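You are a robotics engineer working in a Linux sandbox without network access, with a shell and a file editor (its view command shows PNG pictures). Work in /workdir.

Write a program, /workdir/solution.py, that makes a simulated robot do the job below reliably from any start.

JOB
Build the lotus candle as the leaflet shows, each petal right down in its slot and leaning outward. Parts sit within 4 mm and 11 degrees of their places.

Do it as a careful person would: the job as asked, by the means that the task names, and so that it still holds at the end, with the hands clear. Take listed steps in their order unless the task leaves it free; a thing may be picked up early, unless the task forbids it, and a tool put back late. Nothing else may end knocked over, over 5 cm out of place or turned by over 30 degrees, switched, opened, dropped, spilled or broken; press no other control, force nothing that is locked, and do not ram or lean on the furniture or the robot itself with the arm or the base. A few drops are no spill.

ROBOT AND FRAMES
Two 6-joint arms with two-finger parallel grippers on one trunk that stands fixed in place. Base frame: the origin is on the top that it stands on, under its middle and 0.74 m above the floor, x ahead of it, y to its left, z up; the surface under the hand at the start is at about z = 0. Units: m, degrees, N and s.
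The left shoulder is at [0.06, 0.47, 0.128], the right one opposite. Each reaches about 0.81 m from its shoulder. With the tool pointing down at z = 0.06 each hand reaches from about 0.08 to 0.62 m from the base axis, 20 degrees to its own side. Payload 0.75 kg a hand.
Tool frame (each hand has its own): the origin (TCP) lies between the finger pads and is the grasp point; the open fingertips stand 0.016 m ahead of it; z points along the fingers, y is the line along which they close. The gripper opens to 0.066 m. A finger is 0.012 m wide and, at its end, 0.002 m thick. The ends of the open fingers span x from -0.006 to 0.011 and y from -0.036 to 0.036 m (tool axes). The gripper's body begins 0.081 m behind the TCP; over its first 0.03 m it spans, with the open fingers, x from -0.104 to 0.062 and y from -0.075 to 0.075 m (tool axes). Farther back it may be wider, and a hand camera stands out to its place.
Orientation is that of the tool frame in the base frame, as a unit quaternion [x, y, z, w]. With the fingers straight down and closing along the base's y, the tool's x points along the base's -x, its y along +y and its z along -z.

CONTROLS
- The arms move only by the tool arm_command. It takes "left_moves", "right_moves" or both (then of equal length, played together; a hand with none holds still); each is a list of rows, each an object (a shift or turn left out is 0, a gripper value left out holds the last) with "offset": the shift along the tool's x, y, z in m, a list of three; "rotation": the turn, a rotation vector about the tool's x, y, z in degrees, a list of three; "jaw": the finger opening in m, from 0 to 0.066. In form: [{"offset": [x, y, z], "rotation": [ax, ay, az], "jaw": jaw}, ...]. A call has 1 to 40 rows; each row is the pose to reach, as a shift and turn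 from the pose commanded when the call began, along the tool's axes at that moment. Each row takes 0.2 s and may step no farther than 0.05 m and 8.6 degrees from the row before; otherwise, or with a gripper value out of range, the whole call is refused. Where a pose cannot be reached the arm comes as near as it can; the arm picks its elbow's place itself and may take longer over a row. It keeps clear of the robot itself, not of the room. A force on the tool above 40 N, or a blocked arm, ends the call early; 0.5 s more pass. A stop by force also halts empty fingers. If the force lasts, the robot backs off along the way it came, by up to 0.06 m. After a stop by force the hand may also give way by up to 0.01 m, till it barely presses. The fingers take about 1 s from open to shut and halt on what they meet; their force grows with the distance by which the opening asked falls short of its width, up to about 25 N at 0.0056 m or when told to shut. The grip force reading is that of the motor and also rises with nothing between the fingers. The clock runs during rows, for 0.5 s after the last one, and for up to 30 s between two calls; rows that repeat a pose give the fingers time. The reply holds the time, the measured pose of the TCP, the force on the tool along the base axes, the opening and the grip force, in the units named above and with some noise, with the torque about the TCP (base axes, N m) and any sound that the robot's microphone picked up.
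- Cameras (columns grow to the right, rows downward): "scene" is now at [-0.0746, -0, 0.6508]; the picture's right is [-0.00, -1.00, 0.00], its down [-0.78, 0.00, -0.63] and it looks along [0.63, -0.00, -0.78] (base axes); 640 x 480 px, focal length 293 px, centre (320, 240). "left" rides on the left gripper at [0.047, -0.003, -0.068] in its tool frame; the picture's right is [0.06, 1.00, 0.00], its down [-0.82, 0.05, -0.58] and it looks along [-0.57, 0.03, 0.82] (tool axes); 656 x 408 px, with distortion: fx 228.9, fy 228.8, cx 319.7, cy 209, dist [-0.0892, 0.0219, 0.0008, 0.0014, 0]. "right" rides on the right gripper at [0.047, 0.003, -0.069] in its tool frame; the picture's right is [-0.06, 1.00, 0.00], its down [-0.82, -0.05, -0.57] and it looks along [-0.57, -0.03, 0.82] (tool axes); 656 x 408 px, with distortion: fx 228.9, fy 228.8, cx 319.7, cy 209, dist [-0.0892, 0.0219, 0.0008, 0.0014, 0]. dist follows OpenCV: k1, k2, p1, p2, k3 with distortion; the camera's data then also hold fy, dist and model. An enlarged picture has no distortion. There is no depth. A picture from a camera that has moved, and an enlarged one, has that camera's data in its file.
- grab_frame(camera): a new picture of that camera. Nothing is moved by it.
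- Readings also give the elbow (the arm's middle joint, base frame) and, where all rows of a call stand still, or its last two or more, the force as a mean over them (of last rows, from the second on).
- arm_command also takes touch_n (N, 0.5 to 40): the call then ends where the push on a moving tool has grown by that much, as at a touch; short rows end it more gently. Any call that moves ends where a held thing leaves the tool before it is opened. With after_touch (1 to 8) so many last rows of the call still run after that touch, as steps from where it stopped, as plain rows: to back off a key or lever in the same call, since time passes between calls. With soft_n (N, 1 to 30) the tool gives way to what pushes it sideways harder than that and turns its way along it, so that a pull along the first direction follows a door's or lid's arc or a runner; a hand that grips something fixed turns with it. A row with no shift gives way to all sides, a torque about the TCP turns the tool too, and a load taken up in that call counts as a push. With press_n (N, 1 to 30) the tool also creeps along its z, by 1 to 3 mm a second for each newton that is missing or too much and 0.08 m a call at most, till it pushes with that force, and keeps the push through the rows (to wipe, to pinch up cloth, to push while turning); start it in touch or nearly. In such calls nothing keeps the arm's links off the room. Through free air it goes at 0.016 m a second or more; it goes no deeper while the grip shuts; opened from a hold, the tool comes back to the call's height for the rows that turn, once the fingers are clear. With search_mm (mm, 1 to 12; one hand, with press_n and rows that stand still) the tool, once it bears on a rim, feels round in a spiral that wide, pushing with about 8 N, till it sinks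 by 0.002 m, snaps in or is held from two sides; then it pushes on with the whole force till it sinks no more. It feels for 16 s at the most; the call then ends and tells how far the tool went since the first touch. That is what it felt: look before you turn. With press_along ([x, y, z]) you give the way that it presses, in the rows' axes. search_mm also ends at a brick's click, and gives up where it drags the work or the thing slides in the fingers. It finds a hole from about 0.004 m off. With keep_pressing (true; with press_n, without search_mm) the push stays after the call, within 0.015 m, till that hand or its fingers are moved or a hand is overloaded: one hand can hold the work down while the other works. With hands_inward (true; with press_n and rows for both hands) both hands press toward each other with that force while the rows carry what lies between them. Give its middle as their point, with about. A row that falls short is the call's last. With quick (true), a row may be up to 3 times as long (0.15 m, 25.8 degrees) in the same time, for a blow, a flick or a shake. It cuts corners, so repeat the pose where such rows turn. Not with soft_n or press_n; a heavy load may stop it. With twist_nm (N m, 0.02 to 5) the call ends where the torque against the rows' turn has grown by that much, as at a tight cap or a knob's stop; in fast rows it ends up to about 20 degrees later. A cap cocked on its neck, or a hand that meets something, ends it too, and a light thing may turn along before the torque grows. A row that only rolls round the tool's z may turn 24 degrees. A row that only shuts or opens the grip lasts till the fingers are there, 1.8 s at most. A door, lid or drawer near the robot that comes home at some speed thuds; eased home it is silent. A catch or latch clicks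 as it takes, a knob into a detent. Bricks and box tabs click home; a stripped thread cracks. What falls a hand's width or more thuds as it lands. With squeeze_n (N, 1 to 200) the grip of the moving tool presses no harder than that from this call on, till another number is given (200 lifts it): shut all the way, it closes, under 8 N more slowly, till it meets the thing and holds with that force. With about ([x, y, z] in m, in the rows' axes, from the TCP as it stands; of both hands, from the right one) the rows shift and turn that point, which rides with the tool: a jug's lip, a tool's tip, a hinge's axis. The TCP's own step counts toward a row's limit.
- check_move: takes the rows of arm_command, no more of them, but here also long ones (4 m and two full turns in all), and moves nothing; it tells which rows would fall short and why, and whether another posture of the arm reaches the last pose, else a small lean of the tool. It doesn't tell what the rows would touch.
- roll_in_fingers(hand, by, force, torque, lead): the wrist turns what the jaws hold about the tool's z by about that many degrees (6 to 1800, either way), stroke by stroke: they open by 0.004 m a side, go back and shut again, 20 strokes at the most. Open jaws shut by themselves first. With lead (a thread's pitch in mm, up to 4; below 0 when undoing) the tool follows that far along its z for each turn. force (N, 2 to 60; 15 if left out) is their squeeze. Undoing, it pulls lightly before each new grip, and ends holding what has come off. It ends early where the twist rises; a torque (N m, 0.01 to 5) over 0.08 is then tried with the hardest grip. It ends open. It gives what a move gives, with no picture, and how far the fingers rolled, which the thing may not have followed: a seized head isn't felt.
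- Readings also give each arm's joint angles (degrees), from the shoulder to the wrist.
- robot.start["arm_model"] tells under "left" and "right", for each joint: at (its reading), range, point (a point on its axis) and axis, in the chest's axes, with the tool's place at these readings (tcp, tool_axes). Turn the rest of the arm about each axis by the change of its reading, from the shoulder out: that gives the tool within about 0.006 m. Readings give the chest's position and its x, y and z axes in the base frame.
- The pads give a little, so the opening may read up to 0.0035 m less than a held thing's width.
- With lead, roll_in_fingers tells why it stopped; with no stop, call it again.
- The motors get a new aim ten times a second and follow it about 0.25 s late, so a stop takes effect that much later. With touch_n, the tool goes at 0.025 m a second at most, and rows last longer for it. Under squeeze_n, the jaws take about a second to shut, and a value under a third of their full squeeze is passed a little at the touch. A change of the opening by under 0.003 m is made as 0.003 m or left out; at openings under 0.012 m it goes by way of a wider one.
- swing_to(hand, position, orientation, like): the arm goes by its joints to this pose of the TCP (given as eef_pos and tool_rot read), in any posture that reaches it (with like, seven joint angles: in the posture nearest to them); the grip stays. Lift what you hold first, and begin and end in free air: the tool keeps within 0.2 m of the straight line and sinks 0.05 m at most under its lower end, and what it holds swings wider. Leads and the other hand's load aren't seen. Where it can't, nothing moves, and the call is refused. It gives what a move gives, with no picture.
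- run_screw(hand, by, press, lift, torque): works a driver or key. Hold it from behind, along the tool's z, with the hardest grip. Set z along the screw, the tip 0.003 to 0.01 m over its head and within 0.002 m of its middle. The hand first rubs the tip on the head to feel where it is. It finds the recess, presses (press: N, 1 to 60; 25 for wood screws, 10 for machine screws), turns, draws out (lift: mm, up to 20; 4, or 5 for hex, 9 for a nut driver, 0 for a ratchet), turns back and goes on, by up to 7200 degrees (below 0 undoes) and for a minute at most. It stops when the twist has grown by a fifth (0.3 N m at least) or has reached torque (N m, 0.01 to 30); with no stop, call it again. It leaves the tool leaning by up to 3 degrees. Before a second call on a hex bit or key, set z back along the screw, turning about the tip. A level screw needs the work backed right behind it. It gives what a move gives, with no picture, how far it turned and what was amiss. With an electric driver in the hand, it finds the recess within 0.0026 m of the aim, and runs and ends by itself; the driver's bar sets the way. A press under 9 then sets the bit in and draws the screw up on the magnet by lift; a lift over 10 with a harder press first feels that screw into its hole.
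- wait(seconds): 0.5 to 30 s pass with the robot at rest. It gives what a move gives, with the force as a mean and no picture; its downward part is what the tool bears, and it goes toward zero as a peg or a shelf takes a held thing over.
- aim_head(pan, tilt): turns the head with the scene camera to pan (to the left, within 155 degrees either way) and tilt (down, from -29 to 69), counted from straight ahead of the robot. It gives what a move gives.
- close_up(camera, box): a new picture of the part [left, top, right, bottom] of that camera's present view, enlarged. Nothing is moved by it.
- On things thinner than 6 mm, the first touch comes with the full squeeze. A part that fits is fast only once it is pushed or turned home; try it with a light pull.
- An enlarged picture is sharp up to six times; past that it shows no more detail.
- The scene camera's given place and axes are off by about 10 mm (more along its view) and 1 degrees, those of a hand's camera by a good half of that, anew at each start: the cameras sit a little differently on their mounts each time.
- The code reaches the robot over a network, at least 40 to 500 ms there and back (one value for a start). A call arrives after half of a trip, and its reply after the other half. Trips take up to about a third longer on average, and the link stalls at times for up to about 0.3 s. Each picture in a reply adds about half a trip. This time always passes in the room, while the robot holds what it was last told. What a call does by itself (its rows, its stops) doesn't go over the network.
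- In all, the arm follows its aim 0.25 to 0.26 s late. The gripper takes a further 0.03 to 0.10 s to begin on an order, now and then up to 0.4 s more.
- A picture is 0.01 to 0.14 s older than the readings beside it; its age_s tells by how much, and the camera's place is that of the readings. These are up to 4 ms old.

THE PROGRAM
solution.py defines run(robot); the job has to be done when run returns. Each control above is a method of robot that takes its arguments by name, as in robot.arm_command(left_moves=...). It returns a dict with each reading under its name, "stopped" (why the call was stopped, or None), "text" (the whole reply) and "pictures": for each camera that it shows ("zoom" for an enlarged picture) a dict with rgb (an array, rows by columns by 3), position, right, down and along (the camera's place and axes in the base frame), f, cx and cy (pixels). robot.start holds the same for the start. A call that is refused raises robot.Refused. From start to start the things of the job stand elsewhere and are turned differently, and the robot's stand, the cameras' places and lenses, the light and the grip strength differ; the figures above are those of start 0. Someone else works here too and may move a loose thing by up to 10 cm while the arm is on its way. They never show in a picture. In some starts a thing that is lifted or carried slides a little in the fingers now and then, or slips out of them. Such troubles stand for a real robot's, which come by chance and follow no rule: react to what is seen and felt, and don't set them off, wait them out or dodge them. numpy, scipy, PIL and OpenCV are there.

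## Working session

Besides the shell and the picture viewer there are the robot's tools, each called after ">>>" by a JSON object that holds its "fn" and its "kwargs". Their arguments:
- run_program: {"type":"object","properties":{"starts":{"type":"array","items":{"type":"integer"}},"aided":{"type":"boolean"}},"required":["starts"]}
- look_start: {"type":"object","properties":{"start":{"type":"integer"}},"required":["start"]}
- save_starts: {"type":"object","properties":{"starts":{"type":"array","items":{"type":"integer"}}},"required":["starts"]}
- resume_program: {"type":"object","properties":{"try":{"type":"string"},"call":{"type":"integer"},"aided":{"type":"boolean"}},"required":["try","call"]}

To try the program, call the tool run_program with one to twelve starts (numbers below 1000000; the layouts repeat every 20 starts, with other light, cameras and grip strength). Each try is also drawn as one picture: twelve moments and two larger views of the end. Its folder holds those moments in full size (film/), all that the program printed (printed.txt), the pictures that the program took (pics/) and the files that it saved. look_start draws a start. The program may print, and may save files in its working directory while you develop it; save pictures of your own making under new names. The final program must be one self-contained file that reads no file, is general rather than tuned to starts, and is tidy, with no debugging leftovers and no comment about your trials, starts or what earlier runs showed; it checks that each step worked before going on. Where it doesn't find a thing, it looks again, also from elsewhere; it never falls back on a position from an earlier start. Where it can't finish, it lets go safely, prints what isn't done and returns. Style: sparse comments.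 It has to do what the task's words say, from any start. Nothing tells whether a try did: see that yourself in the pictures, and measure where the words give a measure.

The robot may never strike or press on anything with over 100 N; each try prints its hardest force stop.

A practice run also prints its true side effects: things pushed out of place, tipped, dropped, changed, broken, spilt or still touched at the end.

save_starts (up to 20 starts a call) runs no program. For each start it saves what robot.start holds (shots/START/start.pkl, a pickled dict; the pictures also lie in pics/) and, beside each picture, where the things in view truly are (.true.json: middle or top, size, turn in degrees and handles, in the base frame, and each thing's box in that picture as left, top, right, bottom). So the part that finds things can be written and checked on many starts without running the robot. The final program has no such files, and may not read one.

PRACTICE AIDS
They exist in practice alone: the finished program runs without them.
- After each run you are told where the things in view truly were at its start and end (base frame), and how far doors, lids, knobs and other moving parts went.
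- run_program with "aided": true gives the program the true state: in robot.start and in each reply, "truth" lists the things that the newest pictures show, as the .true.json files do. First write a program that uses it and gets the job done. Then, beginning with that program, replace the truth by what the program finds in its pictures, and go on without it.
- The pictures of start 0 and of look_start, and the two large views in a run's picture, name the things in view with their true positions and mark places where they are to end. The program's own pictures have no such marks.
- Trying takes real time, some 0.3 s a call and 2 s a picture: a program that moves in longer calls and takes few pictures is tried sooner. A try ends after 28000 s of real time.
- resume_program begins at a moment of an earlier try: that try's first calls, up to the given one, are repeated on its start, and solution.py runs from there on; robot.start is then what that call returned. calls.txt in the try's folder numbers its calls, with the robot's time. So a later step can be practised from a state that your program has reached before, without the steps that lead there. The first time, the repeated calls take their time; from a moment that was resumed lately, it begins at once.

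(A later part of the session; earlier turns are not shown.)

```bash
cd /workdir/src && cat geo.py kin.py view.py base.py
```

```text
import math
import time
from contextlib import contextmanager

import cv2
import numpy as np
from scipy.spatial.transform import Rotation

MM = 1e-3
DEG = math.pi / 180


# ---------------------------------------------------------------- geometry

def shift(x=0.0, y=0.0, z=0.0):
    T = np.eye(4)
    T[:3, 3] = x, y, z
    return T


def turn(axis, angle):
    c, s = math.cos(angle), math.sin(angle)
    i, j = (axis + 1) % 3, (axis + 2) % 3
    T = np.eye(4)
    T[i, i], T[i, j], T[j, i], T[j, j] = c, -s, s, c
    return T


def rx(angle):
    return turn(0, angle)


def ry(angle):
    return turn(1, angle)


def rz(angle):
    return turn(2, angle)


def inv(T):
    out = np.eye(4)
    out[:3, :3] = T[:3, :3].T
    out[:3, 3] = -T[:3, :3].T @ T[:3, 3]
    return out


def to_pose(v):
    T = np.eye(4)
    T[:3, :3] = cv2.Rodrigues(np.array(v[3:6], float))[0]
    T[:3, 3] = v[:3]
    return T


def to_vector(T):
    return np.r_[T[:3, 3], Rotation.from_matrix(T[:3, :3]).as_rotvec()]


def apply(T, points):
    return np.asarray(points) @ T[:3, :3].T + T[:3, 3]


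def moved(T, offset):
    return shift(*offset) @ T


def unit(v):
    return v / np.maximum(np.linalg.norm(v, axis=-1, keepdims=True), 1e-12)


def norm(v):
    return float(np.linalg.norm(v))


def wrap(angle):
    return (angle + math.pi) % (2 * math.pi) - math.pi


def heading(T):
    return math.atan2(T[1, 0] - T[0, 1], T[0, 0] + T[1, 1])


def tilt(T):
    return math.acos(min(1.0, max(-1.0, T[2, 2])))


def gap(A, B):
    v = to_vector(inv(A) @ B)
    return norm(v[:3]), norm(v[3:])


def blend(A, B, share):
    return A @ to_pose(to_vector(inv(A) @ B) * share)


# ---------------------------------------------------------------- kinematics

JOINTS = [0, 1, 3, 4, 5, 6]
FLANGE = ry(90 * DEG)
ELBOW_LEAD = math.atan2(0.05955, 0.3)


class Kinematics:
    def __init__(self, start, side):
        model = start["arm_model"][side]
        point = np.array(model["point"])
        self.sign = -1 if side == "left" else 1
        self.shoulder = point[1] + [0, 0, start["chest position"][2]]
        self.upper = norm(point[3] - point[1])
        self.fore = norm(point[5] - point[3])
        self.hand = norm(point[5] - model["tcp"])
        self.limits = np.array(model["range"])[JOINTS] * DEG

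    def frames(self, q):
        s = self.sign
        waist = shift(*self.shoulder) @ rz(s * q[0])
        upper = waist @ ry(q[1] + ELBOW_LEAD)
        elbow = upper @ shift(z=self.upper) @ ry(q[2] - ELBOW_LEAD - 90 * DEG)
        fore = elbow @ shift(x=self.fore) @ rx(s * q[3])
        wrist = fore @ ry(q[4])
        roll = wrist @ rx(s * q[5])
        return waist, upper, elbow, fore, wrist, roll, roll @ shift(x=self.hand) @ FLANGE

    def forward(self, q):
        return self.frames(q)[-1]

    def axes(self, frames):
        s = self.sign
        return np.array([k * T[:3, i] for T, i, k in zip(frames, (2, 1, 1, 0, 1, 0), (s, 1, 1, s, 1, s))])

    def jacobian(self, q):
        frames = self.frames(q)
        axes = self.axes(frames)
        arms = frames[-1][:3, 3] - np.array([T[:3, 3] for T in frames[:6]])
        return np.vstack([np.cross(axes, arms).T, axes.T])

    def inverse(self, T, near=None):
        """Joint angles for a tool pose, or None; with near, the wrist roll is not wrapped."""
        w = T[:3, 3] - self.hand * T[:3, 2] - self.shoulder
        azimuth, out, far = math.atan2(w[1], w[0]), math.hypot(w[0], w[1]), norm(w)
        bend = (far ** 2 - self.upper ** 2 - self.fore ** 2) / (2 * self.upper * self.fore)
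        if abs(bend) > 0.995:
            return None
        bend = math.acos(bend)
        lean = math.atan2(out, w[2]) - math.atan2(self.fore * math.sin(bend), self.upper + self.fore * math.cos(bend))
        W = (rz(azimuth) @ ry(lean + bend - 90 * DEG)).T[:3, :3] @ T[:3, :3] @ FLANGE[:3, :3].T
        s = self.sign
        q = np.array([s * azimuth, lean - ELBOW_LEAD, bend + ELBOW_LEAD, s * math.atan2(W[1, 0], -W[2, 0]),
                      math.acos(min(1.0, max(-1.0, W[0, 0]))), s * math.atan2(W[0, 1], W[0, 2])])
        if near is not None:
            q[5] = near[5] + wrap(q[5] - near[5])
        return q

    def margin(self, q):
        return -1.0 if q is None else float(np.min(np.minimum(q - self.limits[:, 0], self.limits[:, 1] - q)))

    def measured(self, reading, side):
        q = np.array(reading[side + "_joint angles"])[JOINTS] * DEG
        miss = np.array(reading[side + "_eef_pos"]) - self.forward(q)[:3, 3]
        J = self.jacobian(q)[:3]
        return q + J.T @ np.linalg.solve(J @ J.T + 0.02 * np.eye(3), miss)


# ---------------------------------------------------------------- pictures

# Hues are log(red / green), log(blue / green) after white balance, with their spreads.
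HUES = {
    "blue": ((-0.43, 0.165), (0.13, 0.07)),
    "pink": ((0.49, 0.06), (0.13, 0.07)),
    "white": ((0.04, -0.115), (0.04, 0.05)),
    "green": ((-0.125, -0.22), (0.055, 0.075)),
    "wood": ((0.27, -0.27), (0.08, 0.08)),
    "wax": ((0.25, -0.72), (0.12, 0.2)),
    "grey": ((-0.015, 0.03), (0.04, 0.045)),
}


def given_pose(picture):
    U, _, V = np.linalg.svd(np.c_[picture["right"], picture["down"], picture["along"]])
    T = shift(*picture["position"])
    T[:3, :3] = U @ V
    return T


def hue_of(colours, cast):
    logs = np.log(colours + 4.0)
    return logs[..., 0] - logs[..., 1] - cast[0], logs[..., 2] - logs[..., 1] - cast[1]


def share_of(kind, colours, cast):
    """How likely these colours are of that kind, from 0 to 1."""
    a, b = hue_of(colours, cast)
    light = colours.mean(-1)
    grain = (3.0 / (light + 4.0)) ** 2
    total, own = 1e-4, 0.0
    for name, ((a0, b0), (sa, sb)) in HUES.items():
        like = np.exp(-0.5 * ((a - a0) ** 2 / (sa * sa + grain) + (b - b0) ** 2 / (sb * sb + grain)))
        if name == "white":
            like = like * np.clip((light - 55.0) / 25.0, 0, 1)
        total = total + like
        if name == kind:
            own = like
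    return own / total


class View:
    """An undistorted picture with the camera's pose in the room."""

    def __init__(self, picture, pose, cast, joints=None):
        self.rgb = cv2.GaussianBlur(picture["rgb"].astype(np.float32), (0, 0), 0.8)
        self.f = picture["f"]
        self.centre = np.array([picture["cx"], picture["cy"]]) - 0.5
        self.size = np.array(self.rgb.shape[1::-1])
        self.joints = joints
        self.pose = pose
        self.cast = cast
        self.covered = np.zeros(self.rgb.shape[:2], np.uint8)
        self.shares = {}

    def share(self, kind):
        if kind == "paper" and kind not in self.shares:
            self.shares[kind] = np.log(self.rgb.mean(2) + 10)
        if kind not in self.shares:
            self.shares[kind] = share_of(kind, self.rgb, self.cast).astype(np.float32)
        return self.shares[kind]

    def pixels(self, local):
        return local[..., :2] / np.maximum(local[..., 2:], 5 * MM) * self.f + self.centre

    def project(self, points, pose=None):
        T = inv(self.pose)
        return self.pixels(apply(T if pose is None else T @ pose, points))

    def on_level(self, pixels, z):
        rays = np.insert((np.asarray(pixels, float) - self.centre) / self.f, 2, 1.0, axis=-1) @ self.pose[:3, :3].T
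        return self.pose[:3, 3] + rays * ((z - self.pose[2, 3]) / np.minimum(rays[..., 2:], -0.05))

    def scale(self, point):
        return self.f / max(apply(inv(self.pose), point)[2], 0.03)

    def read(self, image, pixels, smooth=True):
        grid = np.asarray(pixels, np.float32)
        flat = np.resize(grid, (-(-grid[..., 0].size // 512), 512, 2))
        if not flat.size:
            return np.zeros(grid.shape[:-1] + image.shape[2:], image.dtype)
        got = cv2.remap(image, flat, None, cv2.INTER_LINEAR if smooth else cv2.INTER_NEAREST,
                        borderMode=cv2.BORDER_REPLICATE)
        return got.reshape(-1, *image.shape[2:])[:grid[..., 0].size].reshape(grid.shape[:-1] + image.shape[2:])

    def shows(self, pixels):
        inside = np.all((pixels > 3) & (pixels < self.size - 4), axis=-1)
        return inside & (self.read(self.covered, pixels, False) == 0)

    def across(self, pose, points, tangents, outward):
        """Pixels of edge points, and the picture's unit normals that point outward there."""
        at = self.project(points, pose)
        along = unit(self.project(points + tangents * 0.1 * MM, pose) - at)
        normals = along[:, ::-1] * [1, -1]
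        side = np.sum(normals * (self.project(points + outward * 0.1 * MM, pose) - at), axis=1)
        return at, normals * np.where(side < 0, -1, 1)[:, None]

    def profile(self, image, at, normals, steps):
        return self.read(image, at[:, None] + normals[:, None] * np.asarray(steps)[..., None])


# ---------------------------------------------------------------- fitting models to edges

def search_steps(reach):
    count = int(min(max(reach / 0.5, 3), 24))
    return np.linspace(-reach, reach, 2 * count + 1)


def best_step(response, steps):
    """Place and height of each row's best peak, nearer ones preferred."""
    rows = np.arange(len(response))
    i = np.clip((response * (1 - 0.35 * (steps / steps[-1]) ** 2)).argmax(1), 1, len(steps) - 2)
    i = np.clip(i + (response[rows, i + 1] > response[rows, i]) - (response[rows, i - 1] > response[rows, i]),
                1, len(steps) - 2)
    a, b, c = response[rows, i - 1], response[rows, i], response[rows, i + 1]
    fine = np.clip(0.5 * (a - c) / np.minimum(a - 2 * b + c, -1e-9), -1, 1)
    return steps[i] + fine * (steps[1] - steps[0]), np.where((b >= a) & (b >= c), b, 0.0)


class Edges:
    """Model points and the picture's edges found for them; weights of 0 mark those not found."""

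    def __init__(self, view, points, at, normals, offsets, weights):
        self.view, self.points, self.normals, self.weights = view, points, normals, weights
        self.targets = at + normals * offsets[:, None]

    def linearise(self, pose):
        T = inv(self.view.pose) @ pose
        local = apply(T, self.points)
        miss = np.sum((self.view.pixels(local) - self.targets) * self.normals, axis=1)
        slope = np.c_[self.normals, -np.sum(self.normals * local[:, :2], axis=1) / local[:, 2]]
        slope = (slope * (self.view.f / local[:, 2:])) @ T[:3, :3]
        return miss, np.c_[slope, np.cross(self.points, slope)]


class Prior:
    """Where a thing is expected; the spreads (mm, degrees) hold along the axes of a frame."""

    def __init__(self, pose, mm, degrees, frame=None):
        self.pose = pose
        self.frame = shift(*pose[:3, 3]) if frame is None else frame
        self.weights = 1 / np.r_[np.ones(3) * mm * MM, np.ones(3) * degrees * DEG]

    def linearise(self, pose):
        miss = to_vector(inv(self.frame) @ pose @ inv(self.pose) @ self.frame)
        A = inv(self.frame) @ pose
        J = np.zeros((6, 6))
        J[:3, :3] = J[3:, 3:] = A[:3, :3]
        J[:3, 3:] = np.cross(A[:3, 3], A[:3, :3].T).T
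        return miss * self.weights, J * self.weights[:, None]


class Fit:
    def __init__(self, pose, score, count, information):
        self.pose, self.score, self.count, self.information = pose, score, count, information


def align(model, views, pose, prior, reaches):
    """Draws the model's edges onto those of the views, searching ever less far (mm)."""
    for reach in reaches:
        scales = [view.scale(pose[:3, 3]) * MM for view in views]
        found = [model.match(view, pose, max(reach * scale, 1.5), reach < 0.9) for view, scale in zip(views, scales)]
        for _ in range(3):
            miss, J = prior.linearise(pose)
            H, g = J.T @ J, J.T @ miss
            information, hits = np.zeros((6, 6)), 0.0
            for edges, scale in zip(found, scales):
                miss, J = edges.linearise(pose)
                width = max(0.3 * reach * scale, 0.5)
                w = edges.weights / (1 + (miss / width) ** 2) / (2 * width) ** 2
                information += J.T @ (J * w[:, None])
                g += J.T @ (miss * w)
                hits += np.sum((edges.weights > 0.2) & (np.abs(miss) < max(0.45 * scale, 1.0)))
            pose = pose @ to_pose(-np.linalg.solve(H + information, g))
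    count = sum(len(edges.points) for edges in found)
    return Fit(pose, hits / max(count, 20), count, information)


def slide(model, view, pose, reach):
    """The level shift, within reach (mm), that lays the model's outline best over the picture."""
    at, normals, image = model.outline(view, pose)
    scale = view.scale(pose[:3, 3]) * MM
    step = max(1.0, 0.8 * scale, reach * scale / 30)
    soft = cv2.GaussianBlur(image, (0, 0), step)
    slope = np.dstack([cv2.Sobel(soft, cv2.CV_32F, 1, 0), cv2.Sobel(soft, cv2.CV_32F, 0, 1)]) * step / 8
    line = np.arange(-int(reach * scale / step) - 1, int(reach * scale / step) + 2) * step
    shifts = np.stack(np.meshgrid(line, line), -1).reshape(-1, 2)
    pick = np.linspace(0, len(at) - 1, min(len(at), 120)).astype(int)
    where = at[pick] + shifts[:, None]
    response = -np.sum(view.read(slope, where) * normals[pick], axis=-1) * view.shows(where)
    score = np.tanh(response * 8).sum(1) / max(len(pick), 1)
    middle = view.project(pose[:3, 3])
    goal = view.on_level(middle + shifts[score.argmax()], pose[2, 3])
    return moved(pose, goal - view.on_level(middle, pose[2, 3])), float(score.max())


# ---------------------------------------------------------------- the lotus base

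RINGS = {"blue": (8, 69 * MM, 26 * MM, 22.5 * DEG), "pink": (6, 47 * MM, 39 * MM, 0.0),
         "white": (4, 27 * MM, 52 * MM, 45 * DEG)}
TIERS = [(109 * MM, 9 * MM), (80.8 * MM, 26 * MM), (58 * MM, 39 * MM), (36 * MM, 52 * MM)]
SLOT_HALF = np.array([2.7, 8.4]) * MM
CHAMFER = 1.53 * MM
HOLE_RADIUS = 16.4 * MM


def slot_pose(kind, index):
    """Mouth of a slot in the base's frame, x pointing outward."""
    count, radius, top, phase = RINGS.get(kind, (1, 0.0, TIERS[-1][1], 0.0))
    return rz(phase + 2 * math.pi * index / count) @ shift(radius, 0, top)


def circle(count):
    angles = np.arange(count) * 2 * math.pi / count
    return np.c_[np.cos(angles), np.sin(angles), np.zeros(count)]


def level_tangents(outward):
    return np.cross([0, 0, 1.0], outward)


class BaseModel:
    def __init__(self):
        mouth, outward = [], []
        for side in (1, -1):
            for y in np.linspace(-6.5, 6.5, 5) * MM:
                mouth.append([side * SLOT_HALF[0], y, 0])
                outward.append([side, 0, 0])
            for x in (-1.3 * MM, 1.3 * MM):
                mouth.append([x, side * SLOT_HALF[1], 0])
                outward.append([0, side, 0])
        self.slots = [(kind, i) for kind in RINGS for i in range(RINGS[kind][0])]
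        poses = [slot_pose(*slot) for slot in self.slots]
        walls = np.vstack([apply(T, mouth) for T in poses] + [circle(32) * HOLE_RADIUS + [0, 0, TIERS[-1][1]]])
        self.outward = np.vstack([np.array(outward) @ T[:3, :3].T for T in poses] + [circle(32)])
        bevel = np.r_[np.full(len(walls) - 32, CHAMFER), np.full(32, 1.02 * MM)][:, None]
        self.upper = walls + self.outward * bevel
        self.lower = walls - bevel * [0, 0, 1]
        self.owner = np.r_[np.repeat(np.arange(len(poses)), len(mouth)), np.full(32, len(poses))]
        self.filled = set()

    def in_sight(self, view, pose, points):
        eye = apply(inv(pose), view.pose[:3, 3])
        seen = view.shows(view.project(points, pose))
        for radius, top in TIERS[2:]:
            way = (top - points[:, 2]) / (eye[2] - points[:, 2])
            above = points + (eye - points) * way[:, None]
            seen &= (way < 1e-4) | (np.hypot(above[:, 0], above[:, 1]) > radius + MM)
        return seen

    def mouths(self, view, pose):
        free = ~np.isin(self.owner, [i for i, slot in enumerate(self.slots) if slot in self.filled])
        keep = free & self.in_sight(view, pose, self.upper)
        return self.upper[keep], self.lower[keep], self.outward[keep]

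    def rim(self, view, pose):
        outward = circle(72)
        near = outward @ apply(inv(pose), view.pose[:3, 3]) > TIERS[1][0]
        points = outward * TIERS[1][0] + np.outer(np.where(near, TIERS[0][1], TIERS[1][1] - 0.3 * MM), [0, 0, 1])
        keep = self.in_sight(view, pose, points)
        return points[keep], outward[keep]

    def outline(self, view, pose):
        upper, lower, outward = self.mouths(view, pose)
        rim, away = self.rim(view, pose)
        outward = np.vstack([outward, away])
        at, normals = view.across(pose, np.vstack([(upper + lower) / 2, rim]), level_tangents(outward), outward)
        return at, normals, -np.log(view.rgb[..., 2] + 15) * 0.6

    def match(self, view, pose, reach, fine):
        steps = search_steps(reach)
        half = max(0.7, (steps[1] - steps[0]) * 0.6)
        upper, lower, outward = self.mouths(view, pose)
        at, normals = view.across(pose, upper, level_tangents(outward), outward)
        below = view.project(lower, pose)
        light = view.rgb[..., 1] if fine else np.log(view.rgb[..., 1] + 10)
        rises = [view.profile(light, p, normals, steps + half) - view.profile(light, p, normals, steps - half)
                 for p in (at, below)]
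        if fine:
            apart = np.sum((at - below) * normals, axis=1) > 2.2
            (first, high), (second, deep) = best_step(rises[0], steps), best_step(rises[1], steps)
            weights = np.r_[np.clip(high / 10 - 0.3, 0, 1), np.clip(deep / 10 - 0.3, 0, 1)]
        else:
            apart = np.ones(len(at), bool)
            first, high = best_step(sum(np.sqrt(np.maximum(rise, 0)) for rise in rises), steps)
            second, weights = first, np.tile(np.clip(high - 0.3, 0, 0.5), 2)
        beside = share_of("green", view.read(view.rgb, at + normals * (first[:, None] + 2.5)), view.cast)
        keep = np.tile(apart | (apart.mean() < 0.3 if len(at) else False), 2)
        parts = [(np.vstack([upper, lower])[keep], np.vstack([at, below])[keep], np.vstack([normals, normals])[keep],
                  np.r_[first, second][keep], (weights * np.tile(beside > 0.5, 2))[keep])]
        rim, outward = self.rim(view, pose)
        at, normals = view.across(pose, rim, level_tangents(outward), outward)
        inner, outer = (view.profile(view.rgb, at, normals, steps + side * half) for side in (-1, 1))
        green = share_of("green", view.profile(view.rgb, at, normals, steps - half - 2), view.cast)
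        offsets, high = best_step((outer - inner)[..., 2] * (green > 0.5), steps)
        parts.append((rim, at, normals, offsets, np.clip(high / 20 - 0.3, 0, 0.4)))
        return Edges(view, *(np.concatenate(column) for column in zip(*parts)))

    def colour_cast(self, view, pose):
        points = circle(60) * 78 * MM + [0, 0, TIERS[1][1]]
        points = np.vstack([points, circle(30) * 20 * MM + [0, 0, TIERS[3][1]]])
        colours = view.read(view.rgb, view.project(points[self.in_sight(view, pose, points)], pose))
        return np.median(hue_of(colours, (-0.115, -0.195)), axis=1)


def rough_cast(rgb):
    """White balance from the brightest pale surfaces."""
    colours = cv2.blur(rgb.astype(np.float32), (5, 5))[::3, ::3].reshape(-1, 3)
    pale = colours.min(1)
    return np.median(hue_of(colours[(pale > np.percentile(pale, 93)) & (colours.max(1) < 256)], (0.0, 0.0)), axis=1)
```

```bash
cd /workdir/src && cat shape.py room.py
```

```text
# ---------------------------------------------------------------- shapes

# Sections from the foot of the tab to the tip, in mm. Rows: outward, up, half width, half thickness, belly.
SECTIONS = {
    "blue": [[0, 0, 0, 1.2, 2.9, 6.0, 9.3, 12.7, 16.2, 19.9, 23.6, 27.3, 30.9, 34.5, 37.7, 40.4],
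             [0, 0.8, 13.5, 18.4, 21.5, 24.9, 28.0, 31.0, 33.9, 36.6, 39.3, 41.9, 44.7, 47.5, 50.9, 54.7],
             [7.3, 8, 8, 11.3, 13.9, 16.7, 18.8, 20.3, 20.5, 20.4, 18.9, 17.1, 14.4, 10.4, 5.6, 0.7],
             [1.8, 2.5, 2.5, 1.85, 1.55, 1.5, 1.45, 1.45, 1.4, 1.35, 1.3, 1.3, 1.25, 1.2, 1.2, 1.15],
             [0, 0, 0, 0.3, 1.3, 2.0, 2.6, 3.1, 3.3, 3.3, 2.9, 2.4, 1.7, 0.9, 0.3, 0]],
    "pink": [[0, 0, 0, 0.2, 0.8, 2.5, 4.3, 6.4, 8.6, 11.1, 13.6, 16.1, 18.6, 21.1, 23.1, 24.8],
             [0, 0.8, 13.6, 16.8, 19.8, 23.9, 27.9, 31.8, 35.6, 39.2, 42.9, 46.5, 50.2, 53.7, 57.7, 61.8],
             [7.3, 8, 8, 9.6, 11.5, 14.2, 16.6, 18.0, 18.5, 18.5, 17.3, 15.6, 13.2, 9.6, 5.1, 0.7],
             [1.8, 2.5, 2.5, 1.9, 1.65, 1.6, 1.55, 1.55, 1.5, 1.5, 1.45, 1.45, 1.4, 1.35, 1.35, 1.3],
             [0, 0, 0, 0.2, 1.0, 1.6, 2.2, 2.7, 2.8, 2.8, 2.5, 2.0, 1.4, 0.8, 0.2, 0]],
    "white": [[0, 0, 0, 0, 0.1, 0.7, 1.3, 2.1, 3.0, 4.0, 5.1, 6.2, 7.4, 8.6, 9.4, 10.2],
              [0, 0.8, 13.6, 16.8, 19.7, 23.5, 27.4, 31.1, 34.9, 38.7, 42.4, 46.1, 49.7, 53.4, 57.2, 61.0],
              [7.3, 8, 8, 8.6, 9.9, 12.2, 14.0, 15.3, 15.55, 15.5, 14.5, 13.1, 11.1, 7.9, 4.3, 0.7],
              [1.8, 2.5, 2.5, 2.0, 1.8, 1.75, 1.7, 1.65, 1.6, 1.55, 1.5, 1.45, 1.4, 1.35, 1.3, 1.2],
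              [0, 0, 0, 0.2, 0.8, 1.3, 1.8, 2.2, 2.25, 2.25, 2.0, 1.6, 1.2, 0.6, 0.2, 0]],
}


class Shape:
    """A body swept through convex sections, matched to pictures by its silhouette."""

    def __init__(self, kind, corners, spacing, joints=None):
        self.kind = kind
        C = self.corners = corners
        self.pieces = [slice(a, b + 1) for a, b in zip(joints, joints[1:])] if joints else [slice(None)]
        after = np.roll(C, -1, 1)
        faces = unit(np.cross(after[1:] - C[:-1], C[1:] - after[:-1]))
        lids = unit(np.cross(C[[0, -1]], after[[0, -1]]).sum(1, keepdims=True)) * np.ones((C.shape[1], 1))
        caps = np.vstack([-lids[:1], faces, lids[1:]])
        starts = np.vstack([C[:-1], C]).reshape(-1, 3)
        ends = np.vstack([C[1:], after]).reshape(-1, 3)
        normals = np.stack([np.vstack([np.roll(faces, 1, 1), caps[:-1]]), np.vstack([faces, caps[1:]])], 2)
        counts = np.maximum(np.round(np.linalg.norm(ends - starts, axis=1) / spacing), 1).astype(int)
        owner = np.repeat(np.arange(len(counts)), counts)
        share = np.concatenate([(np.arange(n) + 0.5) / n for n in counts])
        self.points = starts[owner] + (ends - starts)[owner] * share[:, None]
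        self.tangents = unit(ends - starts)[owner]
        self.normals = normals.reshape(-1, 2, 3)[owner]
        self.lowest = -1.0

    @contextmanager
    def above(self, height):
        """Leaves out what lies below that height, as hidden in a slot."""
        self.lowest = height
        try:
            yield
        finally:
            self.lowest = -1.0

    def draw(self, pixels, shape):
        image = np.zeros(shape, np.uint8)
        at = np.round(pixels.clip(-4000, 4000) * 16).astype(np.int32)
        for piece in self.pieces:
            cv2.fillConvexPoly(image, cv2.convexHull(at[piece].reshape(-1, 2)), 1, shift=4)
        return image

    def mask(self, view, pose):
        return self.draw(view.project(self.corners, pose), view.covered.shape)

    def rim(self, view, pose):
        """Indices, pixels and normals of the points on the silhouette."""
        sight = self.points - apply(inv(pose), view.pose[:3, 3])
        facing = np.einsum("ijk,ik->ij", self.normals, sight)
        index = np.flatnonzero((facing[:, 0] * facing[:, 1] < 0) & (self.points[:, 2] > self.lowest))
        at, normals = view.across(pose, self.points[index], self.tangents[index], self.normals[index].sum(1))
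        corners = view.project(self.corners, pose)
        zoom = 200 / max(np.ptp(corners, axis=(0, 1)).max(), 1)
        origin = corners.min((0, 1)) - 5 / zoom
        probe = np.round((at - origin) * zoom + 2 * normals).astype(int).clip(0, 211)
        keep = self.draw((corners - origin) * zoom, (212, 212))[probe[:, 1], probe[:, 0]] == 0
        keep &= view.shows(at + 3 * normals) & view.shows(at - 3 * normals)
        return index[keep], at[keep], normals[keep]

    def outline(self, view, pose):
        return *self.rim(view, pose)[1:], view.share(self.kind)

    def match(self, view, pose, reach, fine):
        index, at, normals = self.rim(view, pose)
        steps = search_steps(reach)
        half = max(1.0, steps[1] - steps[0])
        share = view.share(self.kind)
        drop = view.profile(share, at, normals, steps - half - 1) - view.profile(share, at, normals, steps + half + 1)
        inner, outer = (view.profile(view.rgb, at, normals, steps + side * 0.7 * half) for side in (-1, 1))
        contrast = np.linalg.norm(outer - inner, axis=-1)
        if fine:
            offsets, high = best_step(contrast * (drop > 0.3), steps)
            weights = np.clip(high / 12 - 0.3, 0, 1)
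        else:
            offsets, high = best_step(np.maximum(drop, 0) * contrast / (contrast + 10), steps)
            weights = np.clip(high * 2 - 0.2, 0, 1)
        return Edges(view, self.points[index], at, normals, offsets, weights)


class Body(Shape):
    """A shape that is picked up. Its grip sites are points, each with the half width along y there."""

    def __init__(self, kind, corners, spacing, joints, sites):
        super().__init__(kind, corners, spacing, joints)
        self.sites = sites
        self.middle = sites[0][0]
        self.cloud, self.skin = surface(corners, 4 * MM), surface(corners, 1.2 * MM)

    def resting(self, turned, level=0.0):
        """The pose, turned like that, with the middle over the origin and the lowest point on the level."""
        pose = turned @ shift(*-self.middle)
        return moved(pose, [0, 0, level - apply(pose, self.corners)[..., 2].min()])


class Petal(Body):
    """Its frame stands at the foot of the tab: z up the tab, x the way that the blade leans."""

    turns = [np.eye(4)]
    depth = 12 * MM
    lean = 3.5 * DEG

    def __init__(self, kind):
        x, z, wide, thick, belly = np.array(SECTIONS[kind], float) * MM
        spine = np.c_[x, 0 * x, z]
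        along = unit(np.diff(spine, axis=0))
        along = unit(np.vstack([along[:1], along]) + np.vstack([along, along[-1:]]))
        back = along[:, ::-1] * [1, 0, -1]
        depths = np.outer(thick, [-1, 1, 1, 1, 1, -1]) + np.outer(belly, [0, 0, 1, 1, 0, 0])
        sides = np.outer(wide, [-1, -1, -0.4, 0.4, 1, 1])
        corners = spine[:, None] + back[:, None] * depths[..., None] + sides[..., None] * [0, 1, 0]
        sites = [((spine[8] + spine[9]) / 2, wide[8]), (np.array([0, 0, 5 * MM]), wide[1])]
        super().__init__(kind, corners, 2 * MM, [0, 2, 3, 4, 5, 12, 15], sites)
        heel, tip = corners[1, 1], corners[-1, 1]
        self.face_up = math.atan2(tip[2] - heel[2], tip[0] - heel[0])
        self.face_down = -math.pi + math.atan2(along[7, 2], along[7, 0])
        self.flat = [self.face_up, self.face_down]
        weight = spine[7] + back[7] * MM
        self.upright = (-math.atan2(weight[0], weight[2]), math.pi - math.atan2(*(spine[-1] - weight)[[0, 2]]))
        self.rest = self.face_up


class Candle(Body):
    turns = [rz(angle * DEG) for angle in range(0, 360, 15)]
    depth = 16 * MM
    lean = 0.0
    height = 70.7 * MM
    flat = [0.0, 90 * DEG]
    upright = (0.0, 0.0)
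    rest = 0.0

    def __init__(self):
        rings = [(13.4, 0), (15.5, 2.1), (15.5, 68.6), (13.4, 70.7)]
        corners = np.array([circle(32) * radius + [0, 0, z] for radius, z in rings]) * MM
        super().__init__("wax", corners, 3 * MM, None, [(np.array([0, 0, 58 * MM]), 15.5 * MM)])


def surface(corners, spacing):
    """Points all over a swept body, about that far apart."""
    def steps(a, b):
        count = int(np.linalg.norm(b - a, axis=-1).max() / spacing) + 1
        return [a + (b - a) * i / count for i in range(count)]

    lids = [np.broadcast_to(section.mean(0), section.shape) for section in corners[[0, -1]]]
    sections = [lids[0], *corners, lids[1]]
    rings = [ring for a, b in zip(sections, sections[1:]) for ring in steps(a, b)]
    points = np.array([p for ring in rings for a, b in zip(ring, np.roll(ring, -1, 0)) for p in steps(a, b)])
    return points[np.unique(np.round(points / (0.5 * spacing)), axis=0, return_index=True)[1]]


def stack(sections):
    """Corners from rectangles (mm), each given as z, x from, x to, y from, y to."""
    return np.array([[[a, c, z], [b, c, z], [b, d, z], [a, d, z]] for z, a, b, c, d in sections]) * MM


SHAPES = {"blue": Petal("blue"), "pink": Petal("pink"), "white": Petal("white"), "wax": Candle()}
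RACK_TOP = 20 * MM
RACK = Shape("wood", stack([(z, -105, 105, -105, 105) for z in (0, RACK_TOP / MM)]), 6 * MM)
LEAFLET = Shape("paper", stack([(0, 0, 4, -211, 211), (262, 151, 155, -211, 211)]), 10 * MM)


# ---------------------------------------------------------------- the hand and what it must clear

FINGER = stack([(16, -4, 8, 0, 2), (0, -8.5, 12.5, 0.8, 8), (-38, -26, 23, 3, 25), (-50, -31, 31, 3, 29),
                (-70, -27, 27, 3, 33)])
FINGER_POINTS = surface(FINGER, 5.5 * MM)
HAND_POINTS = np.vstack([surface(stack([(low, *plan), (high, *plan)]), 10 * MM) for low, high, *plan in [
    (-104, -68, -41, 35, -81, 81), (-100, -65, 35, 67, -16, 16), (-140, -92, -112, -41, -30, 30),
    (-240, -104, -38, 38, -38, 38)]])
PAD_MIDDLE, FINGERTIP = 2 * MM, 16 * MM


def both_sides(points, opening):
    points = points + [0, opening / 2, 0]
    return np.stack([points, points * [1, -1, 1]])


def hand_points(opening):
    return np.vstack([*both_sides(FINGER_POINTS, opening), HAND_POINTS])


class Part:
    """A petal or the candle. It stands in a rack or in a slot of the base, or else it is loose."""

    def __init__(self, shape, pose, racked=False):
        self.shape, self.pose, self.racked = shape, pose, racked
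        self.slot = None
        self.examined = False

    @property
    def middle(self):
        return apply(self.pose, self.shape.middle)


class Heights:
    """The top of whatever stands at each millimetre of the table."""

    corner = np.array([-0.3, -0.85])
    size = np.array([1200, 1700])

    def __init__(self, grid=None):
        self.grid = np.zeros(self.size[::-1], np.float32) if grid is None else grid.copy()

    def cells(self, points):
        return ((points[..., :2] - self.corner) / MM + 0.5).astype(np.int32).clip(0, self.size - 1)

    def at(self, points):
        cells = self.cells(np.asarray(points))
        return self.grid[cells[..., 1], cells[..., 0]]

    def clearance(self, points):
        return (points[..., 2] - self.at(points)).min(-1)

    def window(self, cells, rim):
        low, high = np.maximum(cells.min(0) - rim, 0), cells.max(0) + rim + 1
        return self.grid[low[1]:high[1], low[0]:high[0]], cells - low

    def add_prism(self, outline, top):
        window, cells = self.window(self.cells(outline), 0)
        np.maximum(window, cv2.fillConvexPoly(np.zeros_like(window), cells, top), out=window)

    def add_points(self, points, grow):
        window, cells = self.window(self.cells(points), grow)
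        layer = np.zeros_like(window)
        np.maximum.at(layer, (cells[:, 1], cells[:, 0]), points[:, 2] + grow * MM)
        np.maximum(window, cv2.dilate(layer, disc(grow)), out=window)


def disc(radius):
    return cv2.getStructuringElement(cv2.MORPH_ELLIPSE, (2 * radius + 1, 2 * radius + 1))


class Room:
    def __init__(self, shoulders):
        self.shoulders = shoulders
        self.base = self.leaflet = None
        self.racks, self.parts = [], []

    @property
    def seated(self):
        return {part.slot: part for part in self.parts if part.slot}

    def seat(self, slot, base=None):
        """Where the foot of a part belongs."""
        return (self.base if base is None else base) @ slot_pose(*slot) @ shift(z=-SHAPES[slot[0]].depth)

    def move_base(self, base):
        for part in self.seated.values():
            part.pose = base @ inv(self.base) @ part.pose
        self.base = base

    def floor(self, grow=2 * MM):
        """Heights of all that is not picked up, widened by grow."""
        heights = Heights()
        for radius, top in TIERS:
            heights.add_prism(apply(self.base, circle(48) * (radius + grow)), top)
        for rack in self.racks:
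            heights.add_prism(apply(rack, RACK.corners[0] + np.sign(RACK.corners[0]) * grow), RACK_TOP)
        if self.leaflet is not None:
            _, (back, half, top) = LEAFLET.corners[:, 2]
            for share in np.linspace(0.01, 1, 60):
                plan = np.array([[share * back - 10 * MM - 2 * grow, half + 2 * grow, 0], [back + 0.02, half + 2 * grow, 0]])
                heights.add_prism(apply(self.leaflet, np.vstack([plan, plan[::-1] * [1, -1, 1]])), share * top + grow)
        for radius, top in [(55 * MM, 0.12), (40 * MM, 1.0)]:
            heights.add_prism(circle(24) * (radius + grow), top)
        for shoulder in self.shoulders:
            heights.add_prism(apply(rz(22.5 * DEG), circle(8) * (112 * MM + grow)) + shoulder, 14 * MM)
            heights.add_prism(stack([(0, -260, 0, -70, 70)])[0] + shoulder, 0.08)
            for radius, top in [(70 * MM, 0.09), (48 * MM, 0.2)]:
                heights.add_prism(circle(24) * (radius + grow) + shoulder, top)
        return heights

    def heights(self, without=None):
        heights = self.floor()
        for part in self.parts:
            if part is not without:
                heights.add_points(apply(part.pose, part.shape.skin), 2 if part.slot or part.examined else 4)
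                if part.shape.kind == "wax":
                    heights.add_points(apply(part.pose, [[0, 0, part.shape.height + 10 * MM]]), 5)
        return heights
```

```bash
cd /workdir/src && cat find.py arm.py calib.py
```

```text
# ---------------------------------------------------------------- finding things in pictures

def patches(mask):
    """The mask's connected patches, largest first."""
    count, labels, stats, _ = cv2.connectedComponentsWithStats(mask.astype(np.uint8))
    for label in 1 + np.argsort(-stats[1:, cv2.CC_STAT_AREA])[:60]:
        x, y, w, h, _ = stats[label]
        yield np.argwhere(labels[y:y + h, x:x + w] == label)[:, ::-1] + [x, y]


def on_table(points):
    return (points[..., 0] > -0.14) & (points[..., 0] < 0.76) & (np.abs(points[..., 1]) < 0.68)


def area_of(view, pixels, z):
    point = view.on_level(pixels.mean(0), z)
    return point, len(pixels) / view.scale(point) ** 2


def spot_base(view):
    """Roughly where the green of the base is, or None."""
    green = cv2.morphologyEx((view.share("green") > 0.6).astype(np.uint8), cv2.MORPH_OPEN, disc(1))
    paler = view.rgb[..., 1] > 60
    for pixels in patches(cv2.morphologyEx(green * paler, cv2.MORPH_CLOSE, disc(int(view.f / 50)))):
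        point, area = area_of(view, pixels, 0.035)
        if on_table(point) and 0.003 < area < 0.04:
            return point * [1, 1, 0]
    return None


def fit_base(model, view, guess, turns, reach):
    """The best fit of the base, turned from the guess by one of the angles and shifted by up to reach (mm)."""
    tries = sorted((slide(model, view, guess @ rz(angle * DEG), reach) for angle in turns), key=lambda t: -t[1])
    reaches = [r for r in (8, 6, 6, 5, 4, 3, 2, 1.5, 1, 0.6, 0.4) if r <= reach / 2]
    return max((align(model, [view], pose, Prior(pose, 20, 6), reaches) for pose, _ in tries[:3]), key=lambda f: f.score)


def level_prior(pose, mm, degrees, frame=None):
    return Prior(pose, [mm, mm, 0.3], [0.2, 0.2, degrees], frame)


def find_racks(view):
    racks = []
    wood = cv2.morphologyEx((view.share("wood") > 0.5).astype(np.uint8), cv2.MORPH_OPEN, disc(2))
    for pixels in patches(wood):
        point, area = area_of(view, pixels, RACK_TOP)
        if on_table(point) and 0.008 < area < 0.07:
            plan = view.on_level(pixels, RACK_TOP)[:, :2] / MM
            centre, _, angle = cv2.minAreaRect(plan.astype(np.float32))
            pose = shift(*np.array(centre) * MM) @ rz(angle * DEG)
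            fit = align(RACK, [view], pose, level_prior(pose, 30, 15), [20, 14, 10, 6, 4, 2, 1.5])
            if fit.score > 0.35:
                racks.append(fit.pose)
    return racks


def find_leaflet(view, base):
    pose, score = shift(base[0, 3] + 0.22, base[1, 3]), 0.0
    for step, count, reach in [(6, 6, 160), (2, 3, 25), (0.7, 3, 6)]:
        tries = [slide(LEAFLET, view, pose @ rz(i * step * DEG), reach) for i in range(-count, count + 1)]
        pose, score = max(tries, key=lambda t: t[1])
    return pose if score > 0.12 else None


def outline_points(shape, view, pose):
    corners = view.project(shape.corners, pose)
    zoom = 60 / max(np.ptp(corners, axis=(0, 1)).max(), 1)
    origin = corners.min((0, 1))
    inner = cv2.erode(shape.draw((corners - origin) * zoom + 2, (65, 65)), disc(1))
    return (np.argwhere(inner)[:, ::-1] - 2) / zoom + origin


def filling(shape, view, pose):
    """The share of the silhouette that has the shape's colour."""
    inside = outline_points(shape, view, pose)
    inside = inside[view.shows(inside)]
    return float(np.mean(view.read(view.share(shape.kind), inside) > 0.4)) if len(inside) > 10 else 0.0


class Finder:
    """Explains the patches of one colour in a view by poses of the shape."""

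    cell = 1.5 * MM

    def __init__(self, view, shape, room, known):
        self.view, self.shape, self.room = view, shape, room
        self.floor = room.floor(0.0)
        colour = cv2.morphologyEx((view.share(shape.kind) > 0.5).astype(np.uint8), cv2.MORPH_OPEN, disc(1))
        self.image = colour.astype(np.float32) * 2 - 1
        self.image[view.covered > 0] = 0
        if room.leaflet is not None and apply(inv(room.leaflet), view.pose[:3, 3])[0] < 0:
            self.image[LEAFLET.mask(view, room.leaflet) > 0] = 0
        for part in known:
            self.explain(part.shape, part.pose, 2.5)

    def explain(self, shape, pose, rim):
        reach = int(rim * MM * self.view.scale(pose[:3, 3]) + 0.5)
        hidden = cv2.dilate(shape.mask(self.view, pose), disc(min(max(reach, 1), 12))) > 0
        self.image[hidden & (self.image > 0)] = 0

    def anchors(self):
        """The thickest points of the unexplained patches, thickest first."""
        depth = cv2.distanceTransform((self.image > 0).astype(np.uint8), cv2.DIST_L2, 3)
        for pixels in patches(self.image > 0):
            point, area = area_of(self.view, pixels, 0.02)
            thick = depth[pixels[:, 1], pixels[:, 0]]
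            if on_table(point) and 1.5e-4 < area < 0.012 and thick.max() > 2.5 * MM * self.view.scale(point):
                yield pixels[thick.argmax()].astype(float)

    def families(self, anchor):
        """Groups of trial poses, each with whether it is racked and whether it is free to tilt."""
        shape, point = self.shape, self.view.on_level(anchor, 0.03)
        turned = [rz(angle * DEG) for angle in range(0, 360, 15)]
        for rack in self.room.racks if shape.kind in RINGS else []:
            if np.abs(apply(inv(rack), point)[:2]).max() < 0.125:
                stands = [rz(heading(rack) + i * 90 * DEG) @ ry(shape.lean) for i in range(4)]
                yield [shape.resting(T, RACK_TOP - shape.depth) for T in stands], True, False
        around = self.floor.at(self.view.on_level(anchor, 0.015) + circle(12) * 0.02)
        levels = sorted({float(around.min()), float(min(around.max(), TIERS[-1][1]))})
        yield [shape.resting(T @ ry(pitch), z) for T in turned for pitch in shape.flat for z in levels], False, False
        tips = [rz(2 * math.pi * i / n) @ rx(angle * DEG) @ rz(-2 * math.pi * i / n)
                for angle, n in ((22, 6), (45, 8), (70, 10)) for i in range(n)]
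        yield [shape.resting(T @ tip @ ry(pitch), sum(levels) / len(levels))
               for T in turned[::2] for tip in tips for pitch in shape.flat], False, True

    def best_poses(self, anchor, trials, count):
        view, shape = self.view, self.shape
        step = self.cell * view.scale(view.on_level(anchor, 0.02))
        half, play = 38, 14
        line = np.arange(-half - play, half + play + 1) * step
        grid = anchor + np.stack(np.meshgrid(line, line), -1)
        crop = view.read(self.image, grid) * view.shows(grid)
        ranked = []
        for trial in trials:
            centre = apply(trial, shape.cloud).mean(0)
            pose = moved(trial, view.on_level(anchor, centre[2]) - centre)
            inside = shape.draw((view.project(shape.corners, pose) - anchor) / step + half, (2 * half + 1,) * 2)
            template = 1.5 * inside.astype(np.float32) - 0.5 * cv2.dilate(inside, disc(2)).astype(np.float32)
            _, score, _, place = cv2.minMaxLoc(cv2.matchTemplate(crop, template, cv2.TM_CCORR))
            goal = view.on_level(anchor + (np.array(place) - play) * step, centre[2])
            ranked.append((score, moved(trial, goal - centre)))
        chosen = []
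        for _, pose in sorted(ranked, key=lambda t: -t[0]):
            if len(chosen) < count and all(gap(pose, other)[1] > 28 * DEG for other in chosen):
                chosen.append(pose)
        return chosen

    def fit(self, pose, racked, free, views):
        shape = self.shape
        frame = shift(*apply(pose, shape.middle))
        prior = Prior(pose, 12, 20, frame) if free else Prior(pose, [12, 12, 1], [1, 1, 15], frame)
        with shape.above(shape.depth + MM if racked else -1):
            fit = align(shape, views, pose, prior, [8, 6, 4, 3, 2, 1.5, 1, 0.6][0 if free else 2:])
        fit.score *= np.mean([filling(shape, view, fit.pose) for view in views]) / (0.85 if racked else 1)
        return fit

    def part_at(self, anchor, views, enough):
        """The part that fits best there, and its score."""
        best, top = None, 0.0
        for trials, racked, free in self.families(anchor):
            for pose in self.best_poses(anchor, trials, 1 if racked else 6 if free else 3):
                fit = self.fit(pose, racked, free, views)
                points = apply(fit.pose, self.shape.cloud)
                height = 0.0 if racked else np.percentile(points[:, 2] - self.floor.at(points), 3)
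                score = fit.score - 0.05 * free - 20 * max(-height - 3 * MM, 0) - 5 * max(height - 6 * MM, 0)
                if score > top:
                    best, top = Part(self.shape, fit.pose, racked), score
            if top > enough:
                break
        return best, top

    def parts(self):
        found = []
        for _ in range(24):
            anchor = next(self.anchors(), None)
            if anchor is None:
                break
            part, score = self.part_at(anchor, [self.view], 0.72)
            if score > 0.3:
                found.append((part, score))
                self.explain(part.shape, part.pose, 3)
            reach = int(14 * MM * self.view.scale(self.view.on_level(anchor, 0.02)))
            cv2.circle(self.image, tuple(anchor.astype(int)), reach, 0.0, -1)
        return found


# ---------------------------------------------------------------- moving an arm

ROW_SHIFT, ROW_TURN = 0.046, 8.2 * DEG
JAW_OPEN = 0.066


class Stopped(Exception):
    """A call ended early, on force or because something left the fingers."""


class Arm:
    """Moves in true joint angles: the readings plus their calibrated offsets."""

    def __init__(self, link, side):
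        self.link, self.side = link, side
        self.kin = Kinematics(link.reading, side)
        self.offset = np.zeros(6)
        at = np.array(link.robot.start["arm_model"][side]["at"])[JOINTS] * DEG
        self.mount = inv(self.kin.forward(at)) @ given_pose(link.robot.start["pictures"][side])
        self.given_mount = self.mount.copy()
        self.cast = np.zeros(2)
        self.command = self.read
        self.learned = np.zeros((2, 6))
        self.jaw = JAW_OPEN

    @property
    def read(self):
        return self.kin.measured(self.link.reading, self.side)

    @property
    def q(self):
        return self.read + self.offset

    @property
    def pose(self):
        return self.kin.forward(self.q)

    @property
    def opening(self):
        return self.link.reading[self.side + "_opening"]

    def read_for(self, picture):
        """The joint readings at which this hand's camera took a picture."""
        q = self.read
        T, goal = self.kin.forward(q), given_pose(picture) @ inv(self.given_mount)
        weights = np.r_[[1 / (0.1 * MM)] * 3, [1 / (0.02 * DEG)] * 3]
        miss = np.r_[goal[:3, 3] - T[:3, 3], to_vector(goal @ inv(T))[3:]] * weights
        J = self.kin.jacobian(q) * weights[:, None]
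        return q + np.linalg.solve(J.T @ J + np.eye(6) / (0.2 * DEG) ** 2, J.T @ miss)

    def solve(self, pose, margin=1.5 * DEG):
        q = self.kin.inverse(pose)
        if q is None:
            return None
        q[5] = self.offset[5] + wrap(q[5] - self.offset[5])
        return q if self.allows(q, margin) else None

    def allows(self, q, margin=1.5 * DEG):
        return q is not None and self.kin.margin(q - self.offset) > margin and q[4] > 12 * DEG and q[2] > 20 * DEG + margin

    def lead(self, q, way):
        """How far the command must be from q for the joints to hold there, or to move that way."""
        frames = self.kin.frames(q)
        axes = self.kin.axes(frames)
        masses = [(1, 0.55, frames[2]), (2, 1.1, frames[3]), (4, 1.0, frames[5] @ shift(x=0.09))]
        load = np.zeros(6)
        for last, mass, T in masses:
            for j in range(1, last + 1):
                arm = T[:3, 3] - frames[j][:3, 3]
                load[j] += mass * (arm[0] * axes[j, 1] - arm[1] * axes[j, 0])
        sag = -load * np.array([0, 1.13, 0.7, 2.5, 2.5, 0]) * DEG
        friction = np.array([0.15, 0.55, 0.42, 0.16, 0.18, 0.2]) * DEG + np.array([0, 0.42, 0, 0, 0, 0]) * np.abs(sag)
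        up, down = sag + friction + self.learned[0], sag - friction + self.learned[1]
        return (up + down) / 2 + way * (up - down) / 2

    def swing(self, q):
        """Goes to q by an absolute command, so that the commanded pose is known again."""
        command = q - self.offset + self.lead(q, np.zeros(6))
        T = self.kin.forward(command)
        self.link.call("swing_to", hand=self.side, position=T[:3, 3].tolist(),
                       orientation=Rotation.from_matrix(T[:3, :3]).as_quat().tolist(),
                       like=np.insert(command / DEG, 2, 0.0).tolist())
        self.command = command

    def send(self, commands, jaws, **options):
        """Plays joint commands as rows, in as many calls as that takes."""
        poses = [self.kin.forward(c) for c in commands]
        while poses:
            origin = inv(self.kin.forward(self.command))
            rows = []
            for pose, jaw in zip(poses[:40], jaws):
                v = to_vector(origin @ pose)
                if norm(v[3:]) > 172 * DEG:
                    break
                rows.append({"offset": v[:3].tolist(), "rotation": (v[3:] / DEG).tolist()})
                if jaw is not None:
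                    rows[-1]["jaw"] = self.jaw = float(jaw)
            reply = self.link.call("arm_command", **{self.side + "_moves": rows}, **options)
            self.command = commands[len(rows) - 1]
            poses, commands, jaws = poses[len(rows):], commands[len(rows):], jaws[len(rows):]
            if reply["stopped"]:
                self.command = self.read + self.lead(self.q, np.zeros(6))
                raise Stopped(reply["stopped"])

    def follow(self, path, jaw=None, pace=1.0, hold=1, learn=True, **options):
        """Runs through joint waypoints at a share of the top speed and leaves the joints unstrained."""
        start = self.q
        points = timed(self.kin, [start] + list(path), pace)
        commands, way = [], np.zeros(6)
        for before, q in zip([start] + points, points):
            step = q - before
            way = np.where(np.abs(step) > 0.003 * DEG, np.sign(step), way)
            if len(path) == 1:
                way = np.clip((path[0] - start) / (0.06 * DEG), -1, 1)
            commands.append(q - self.offset + self.lead(q, way))
        goal = points[-1]
        commands += [commands[-1]] * hold + [goal - self.offset + self.lead(goal, np.zeros(6))]
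        commands = within_row_limits(self.kin, self.command, commands)
        self.send(commands, [jaw] * len(commands), **options)
        if learn:
            miss = np.clip(goal - self.q, -0.6 * DEG, 0.6 * DEG)
            for j in np.flatnonzero(np.abs(way) > 0.9):
                self.learned[int(way[j] < 0), j] += 0.25 * miss[j]
            self.learned = np.clip(self.learned, -0.8 * DEG, 0.8 * DEG)

    def line(self, goal, start=None):
        """Joint waypoints along the straight way to a tool pose, or None."""
        q = self.q if start is None else start
        origin = self.kin.forward(q)
        far, turned = gap(origin, goal)
        count = int(max(far / 0.012, turned / (6 * DEG))) + 1
        path = []
        for i in range(1, count + 1):
            q = self.kin.inverse(blend(origin, goal, i / count), q)
            if not self.allows(q, 0.3 * DEG):
                return None
            path.append(q)
        return path


def row_share(A, B):
    far, turned = gap(A, B)
    return max(far / ROW_SHIFT, turned / ROW_TURN)


def timed(kin, path, pace):
    """One point a row along the joint path, easing in and out."""
    fine = [path[0]]
    for a, b in zip(path, path[1:]):
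        count = int(np.abs(b - a).max() / (8 * DEG)) + 1
        fine += [a + (b - a) * i / count for i in range(1, count + 1)]
    poses = [kin.forward(q) for q in fine]
    costs = [max(row_share(A, B), np.abs(b - a).max() / (12 * DEG), 1e-6)
             for A, B, a, b in zip(poses, poses[1:], fine, fine[1:])]
    clock = np.r_[0, np.cumsum(costs)] / (0.9 * pace)
    count = int(math.ceil(clock[-1] + (1.0 if clock[-1] > 1 else 0.0)))
    speeds = np.ones(count)
    if count > 2:
        speeds[0], speeds[-1] = 0.6, 0.4
    times = np.cumsum(speeds) / speeds.sum() * clock[-1]
    return list(np.array([np.interp(times, clock, column) for column in np.array(fine).T]).T)


def within_row_limits(kin, start, commands):
    out = []
    for before, command in zip([start] + commands, commands):
        count = int(row_share(kin.forward(before), kin.forward(command)) / 1.02) + 1
        count += count > 1
        out += [before + (command - before) * i / count for i in range(1, count + 1)]
    return out


class Link:
    """The robot and its newest readings."""

    def __init__(self, robot):
        self.robot = robot
        self.reading = robot.start

    def call(self, name, **arguments):
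        reply = getattr(self.robot, name)(**arguments)
        if "time_s" in reply:
            self.reading = reply
        return reply


# ---------------------------------------------------------------- calibration

class Calibration:
    """Finds joint offsets and camera mounts from sightings of the base."""

    def __init__(self, arms, base):
        self.arms = arms
        self.places = [np.array([base[0, 3], base[1, 3], heading(base)])]
        self.guesses = [self.places[0].copy()]
        self.sightings = []
        self.errors = {side: np.zeros(12) for side in arms}

    @staticmethod
    def pose_of(place):
        return shift(place[0], place[1]) @ rz(place[2])

    @property
    def base(self):
        return self.pose_of(self.places[-1])

    def base_moved(self, base):
        self.places.append(np.array([base[0, 3], base[1, 3], heading(base)]))
        self.guesses.append(self.places[-1].copy())

    def add(self, arm, view, fit):
        floor = np.diag(np.r_[[0.25 * MM] * 3, [0.06 * DEG] * 3] ** 2)
        spread = np.linalg.inv(fit.information + np.eye(6)) + floor
        self.sightings.append((arm, view.joints, inv(view.pose) @ fit.pose,
                               np.linalg.cholesky(np.linalg.inv(spread)).T, len(self.places) - 1))
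        self.solve()

    def miss(self, sighting, x):
        arm, read, seen, weight, _ = sighting
        camera = arm.kin.forward(read + x[:6]) @ arm.given_mount @ to_pose(x[6:12])
        return weight @ to_vector(inv(self.pose_of(x[12:])) @ camera @ seen)

    def solve(self):
        sides = list(self.arms)
        spreads = np.r_[np.tile(np.r_[np.array([1.5, 1, 1, 3, 2, 2]) * DEG, [4 * MM] * 3, [0.5 * DEG] * 3], 2),
                        np.tile([0.02, 0.02, 5 * DEG], len(self.places))]
        expected = np.r_[np.zeros(24), np.concatenate(self.guesses)]
        x = np.concatenate([self.errors[side] for side in sides] + self.places)
        for sweep in range(3):
            H, g = np.diag(spreads ** -2.0), (x - expected) / spreads ** 2
            for sighting in self.sightings:
                own = np.r_[np.arange(12) + 12 * sides.index(sighting[0].side), np.arange(3) + 24 + 3 * sighting[4]]
                miss = self.miss(sighting, x[own])
                J = np.array([(self.miss(sighting, x[own] + d) - miss) / 1e-6 for d in np.eye(15) * 1e-6]).T
                w = 1 / (1 + (miss @ miss / 30 if sweep else 0))
                H[np.ix_(own, own)] += w * J.T @ J
                g[own] += w * J.T @ miss
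            x = x - np.linalg.solve(H, g)
        self.places = list(x[24:].reshape(-1, 3))
        for i, side in enumerate(sides):
            arm = self.arms[side]
            self.errors[side] = x[12 * i:12 * i + 12]
            arm.offset = self.errors[side][:6]
            arm.mount = arm.given_mount @ to_pose(self.errors[side][6:])
```

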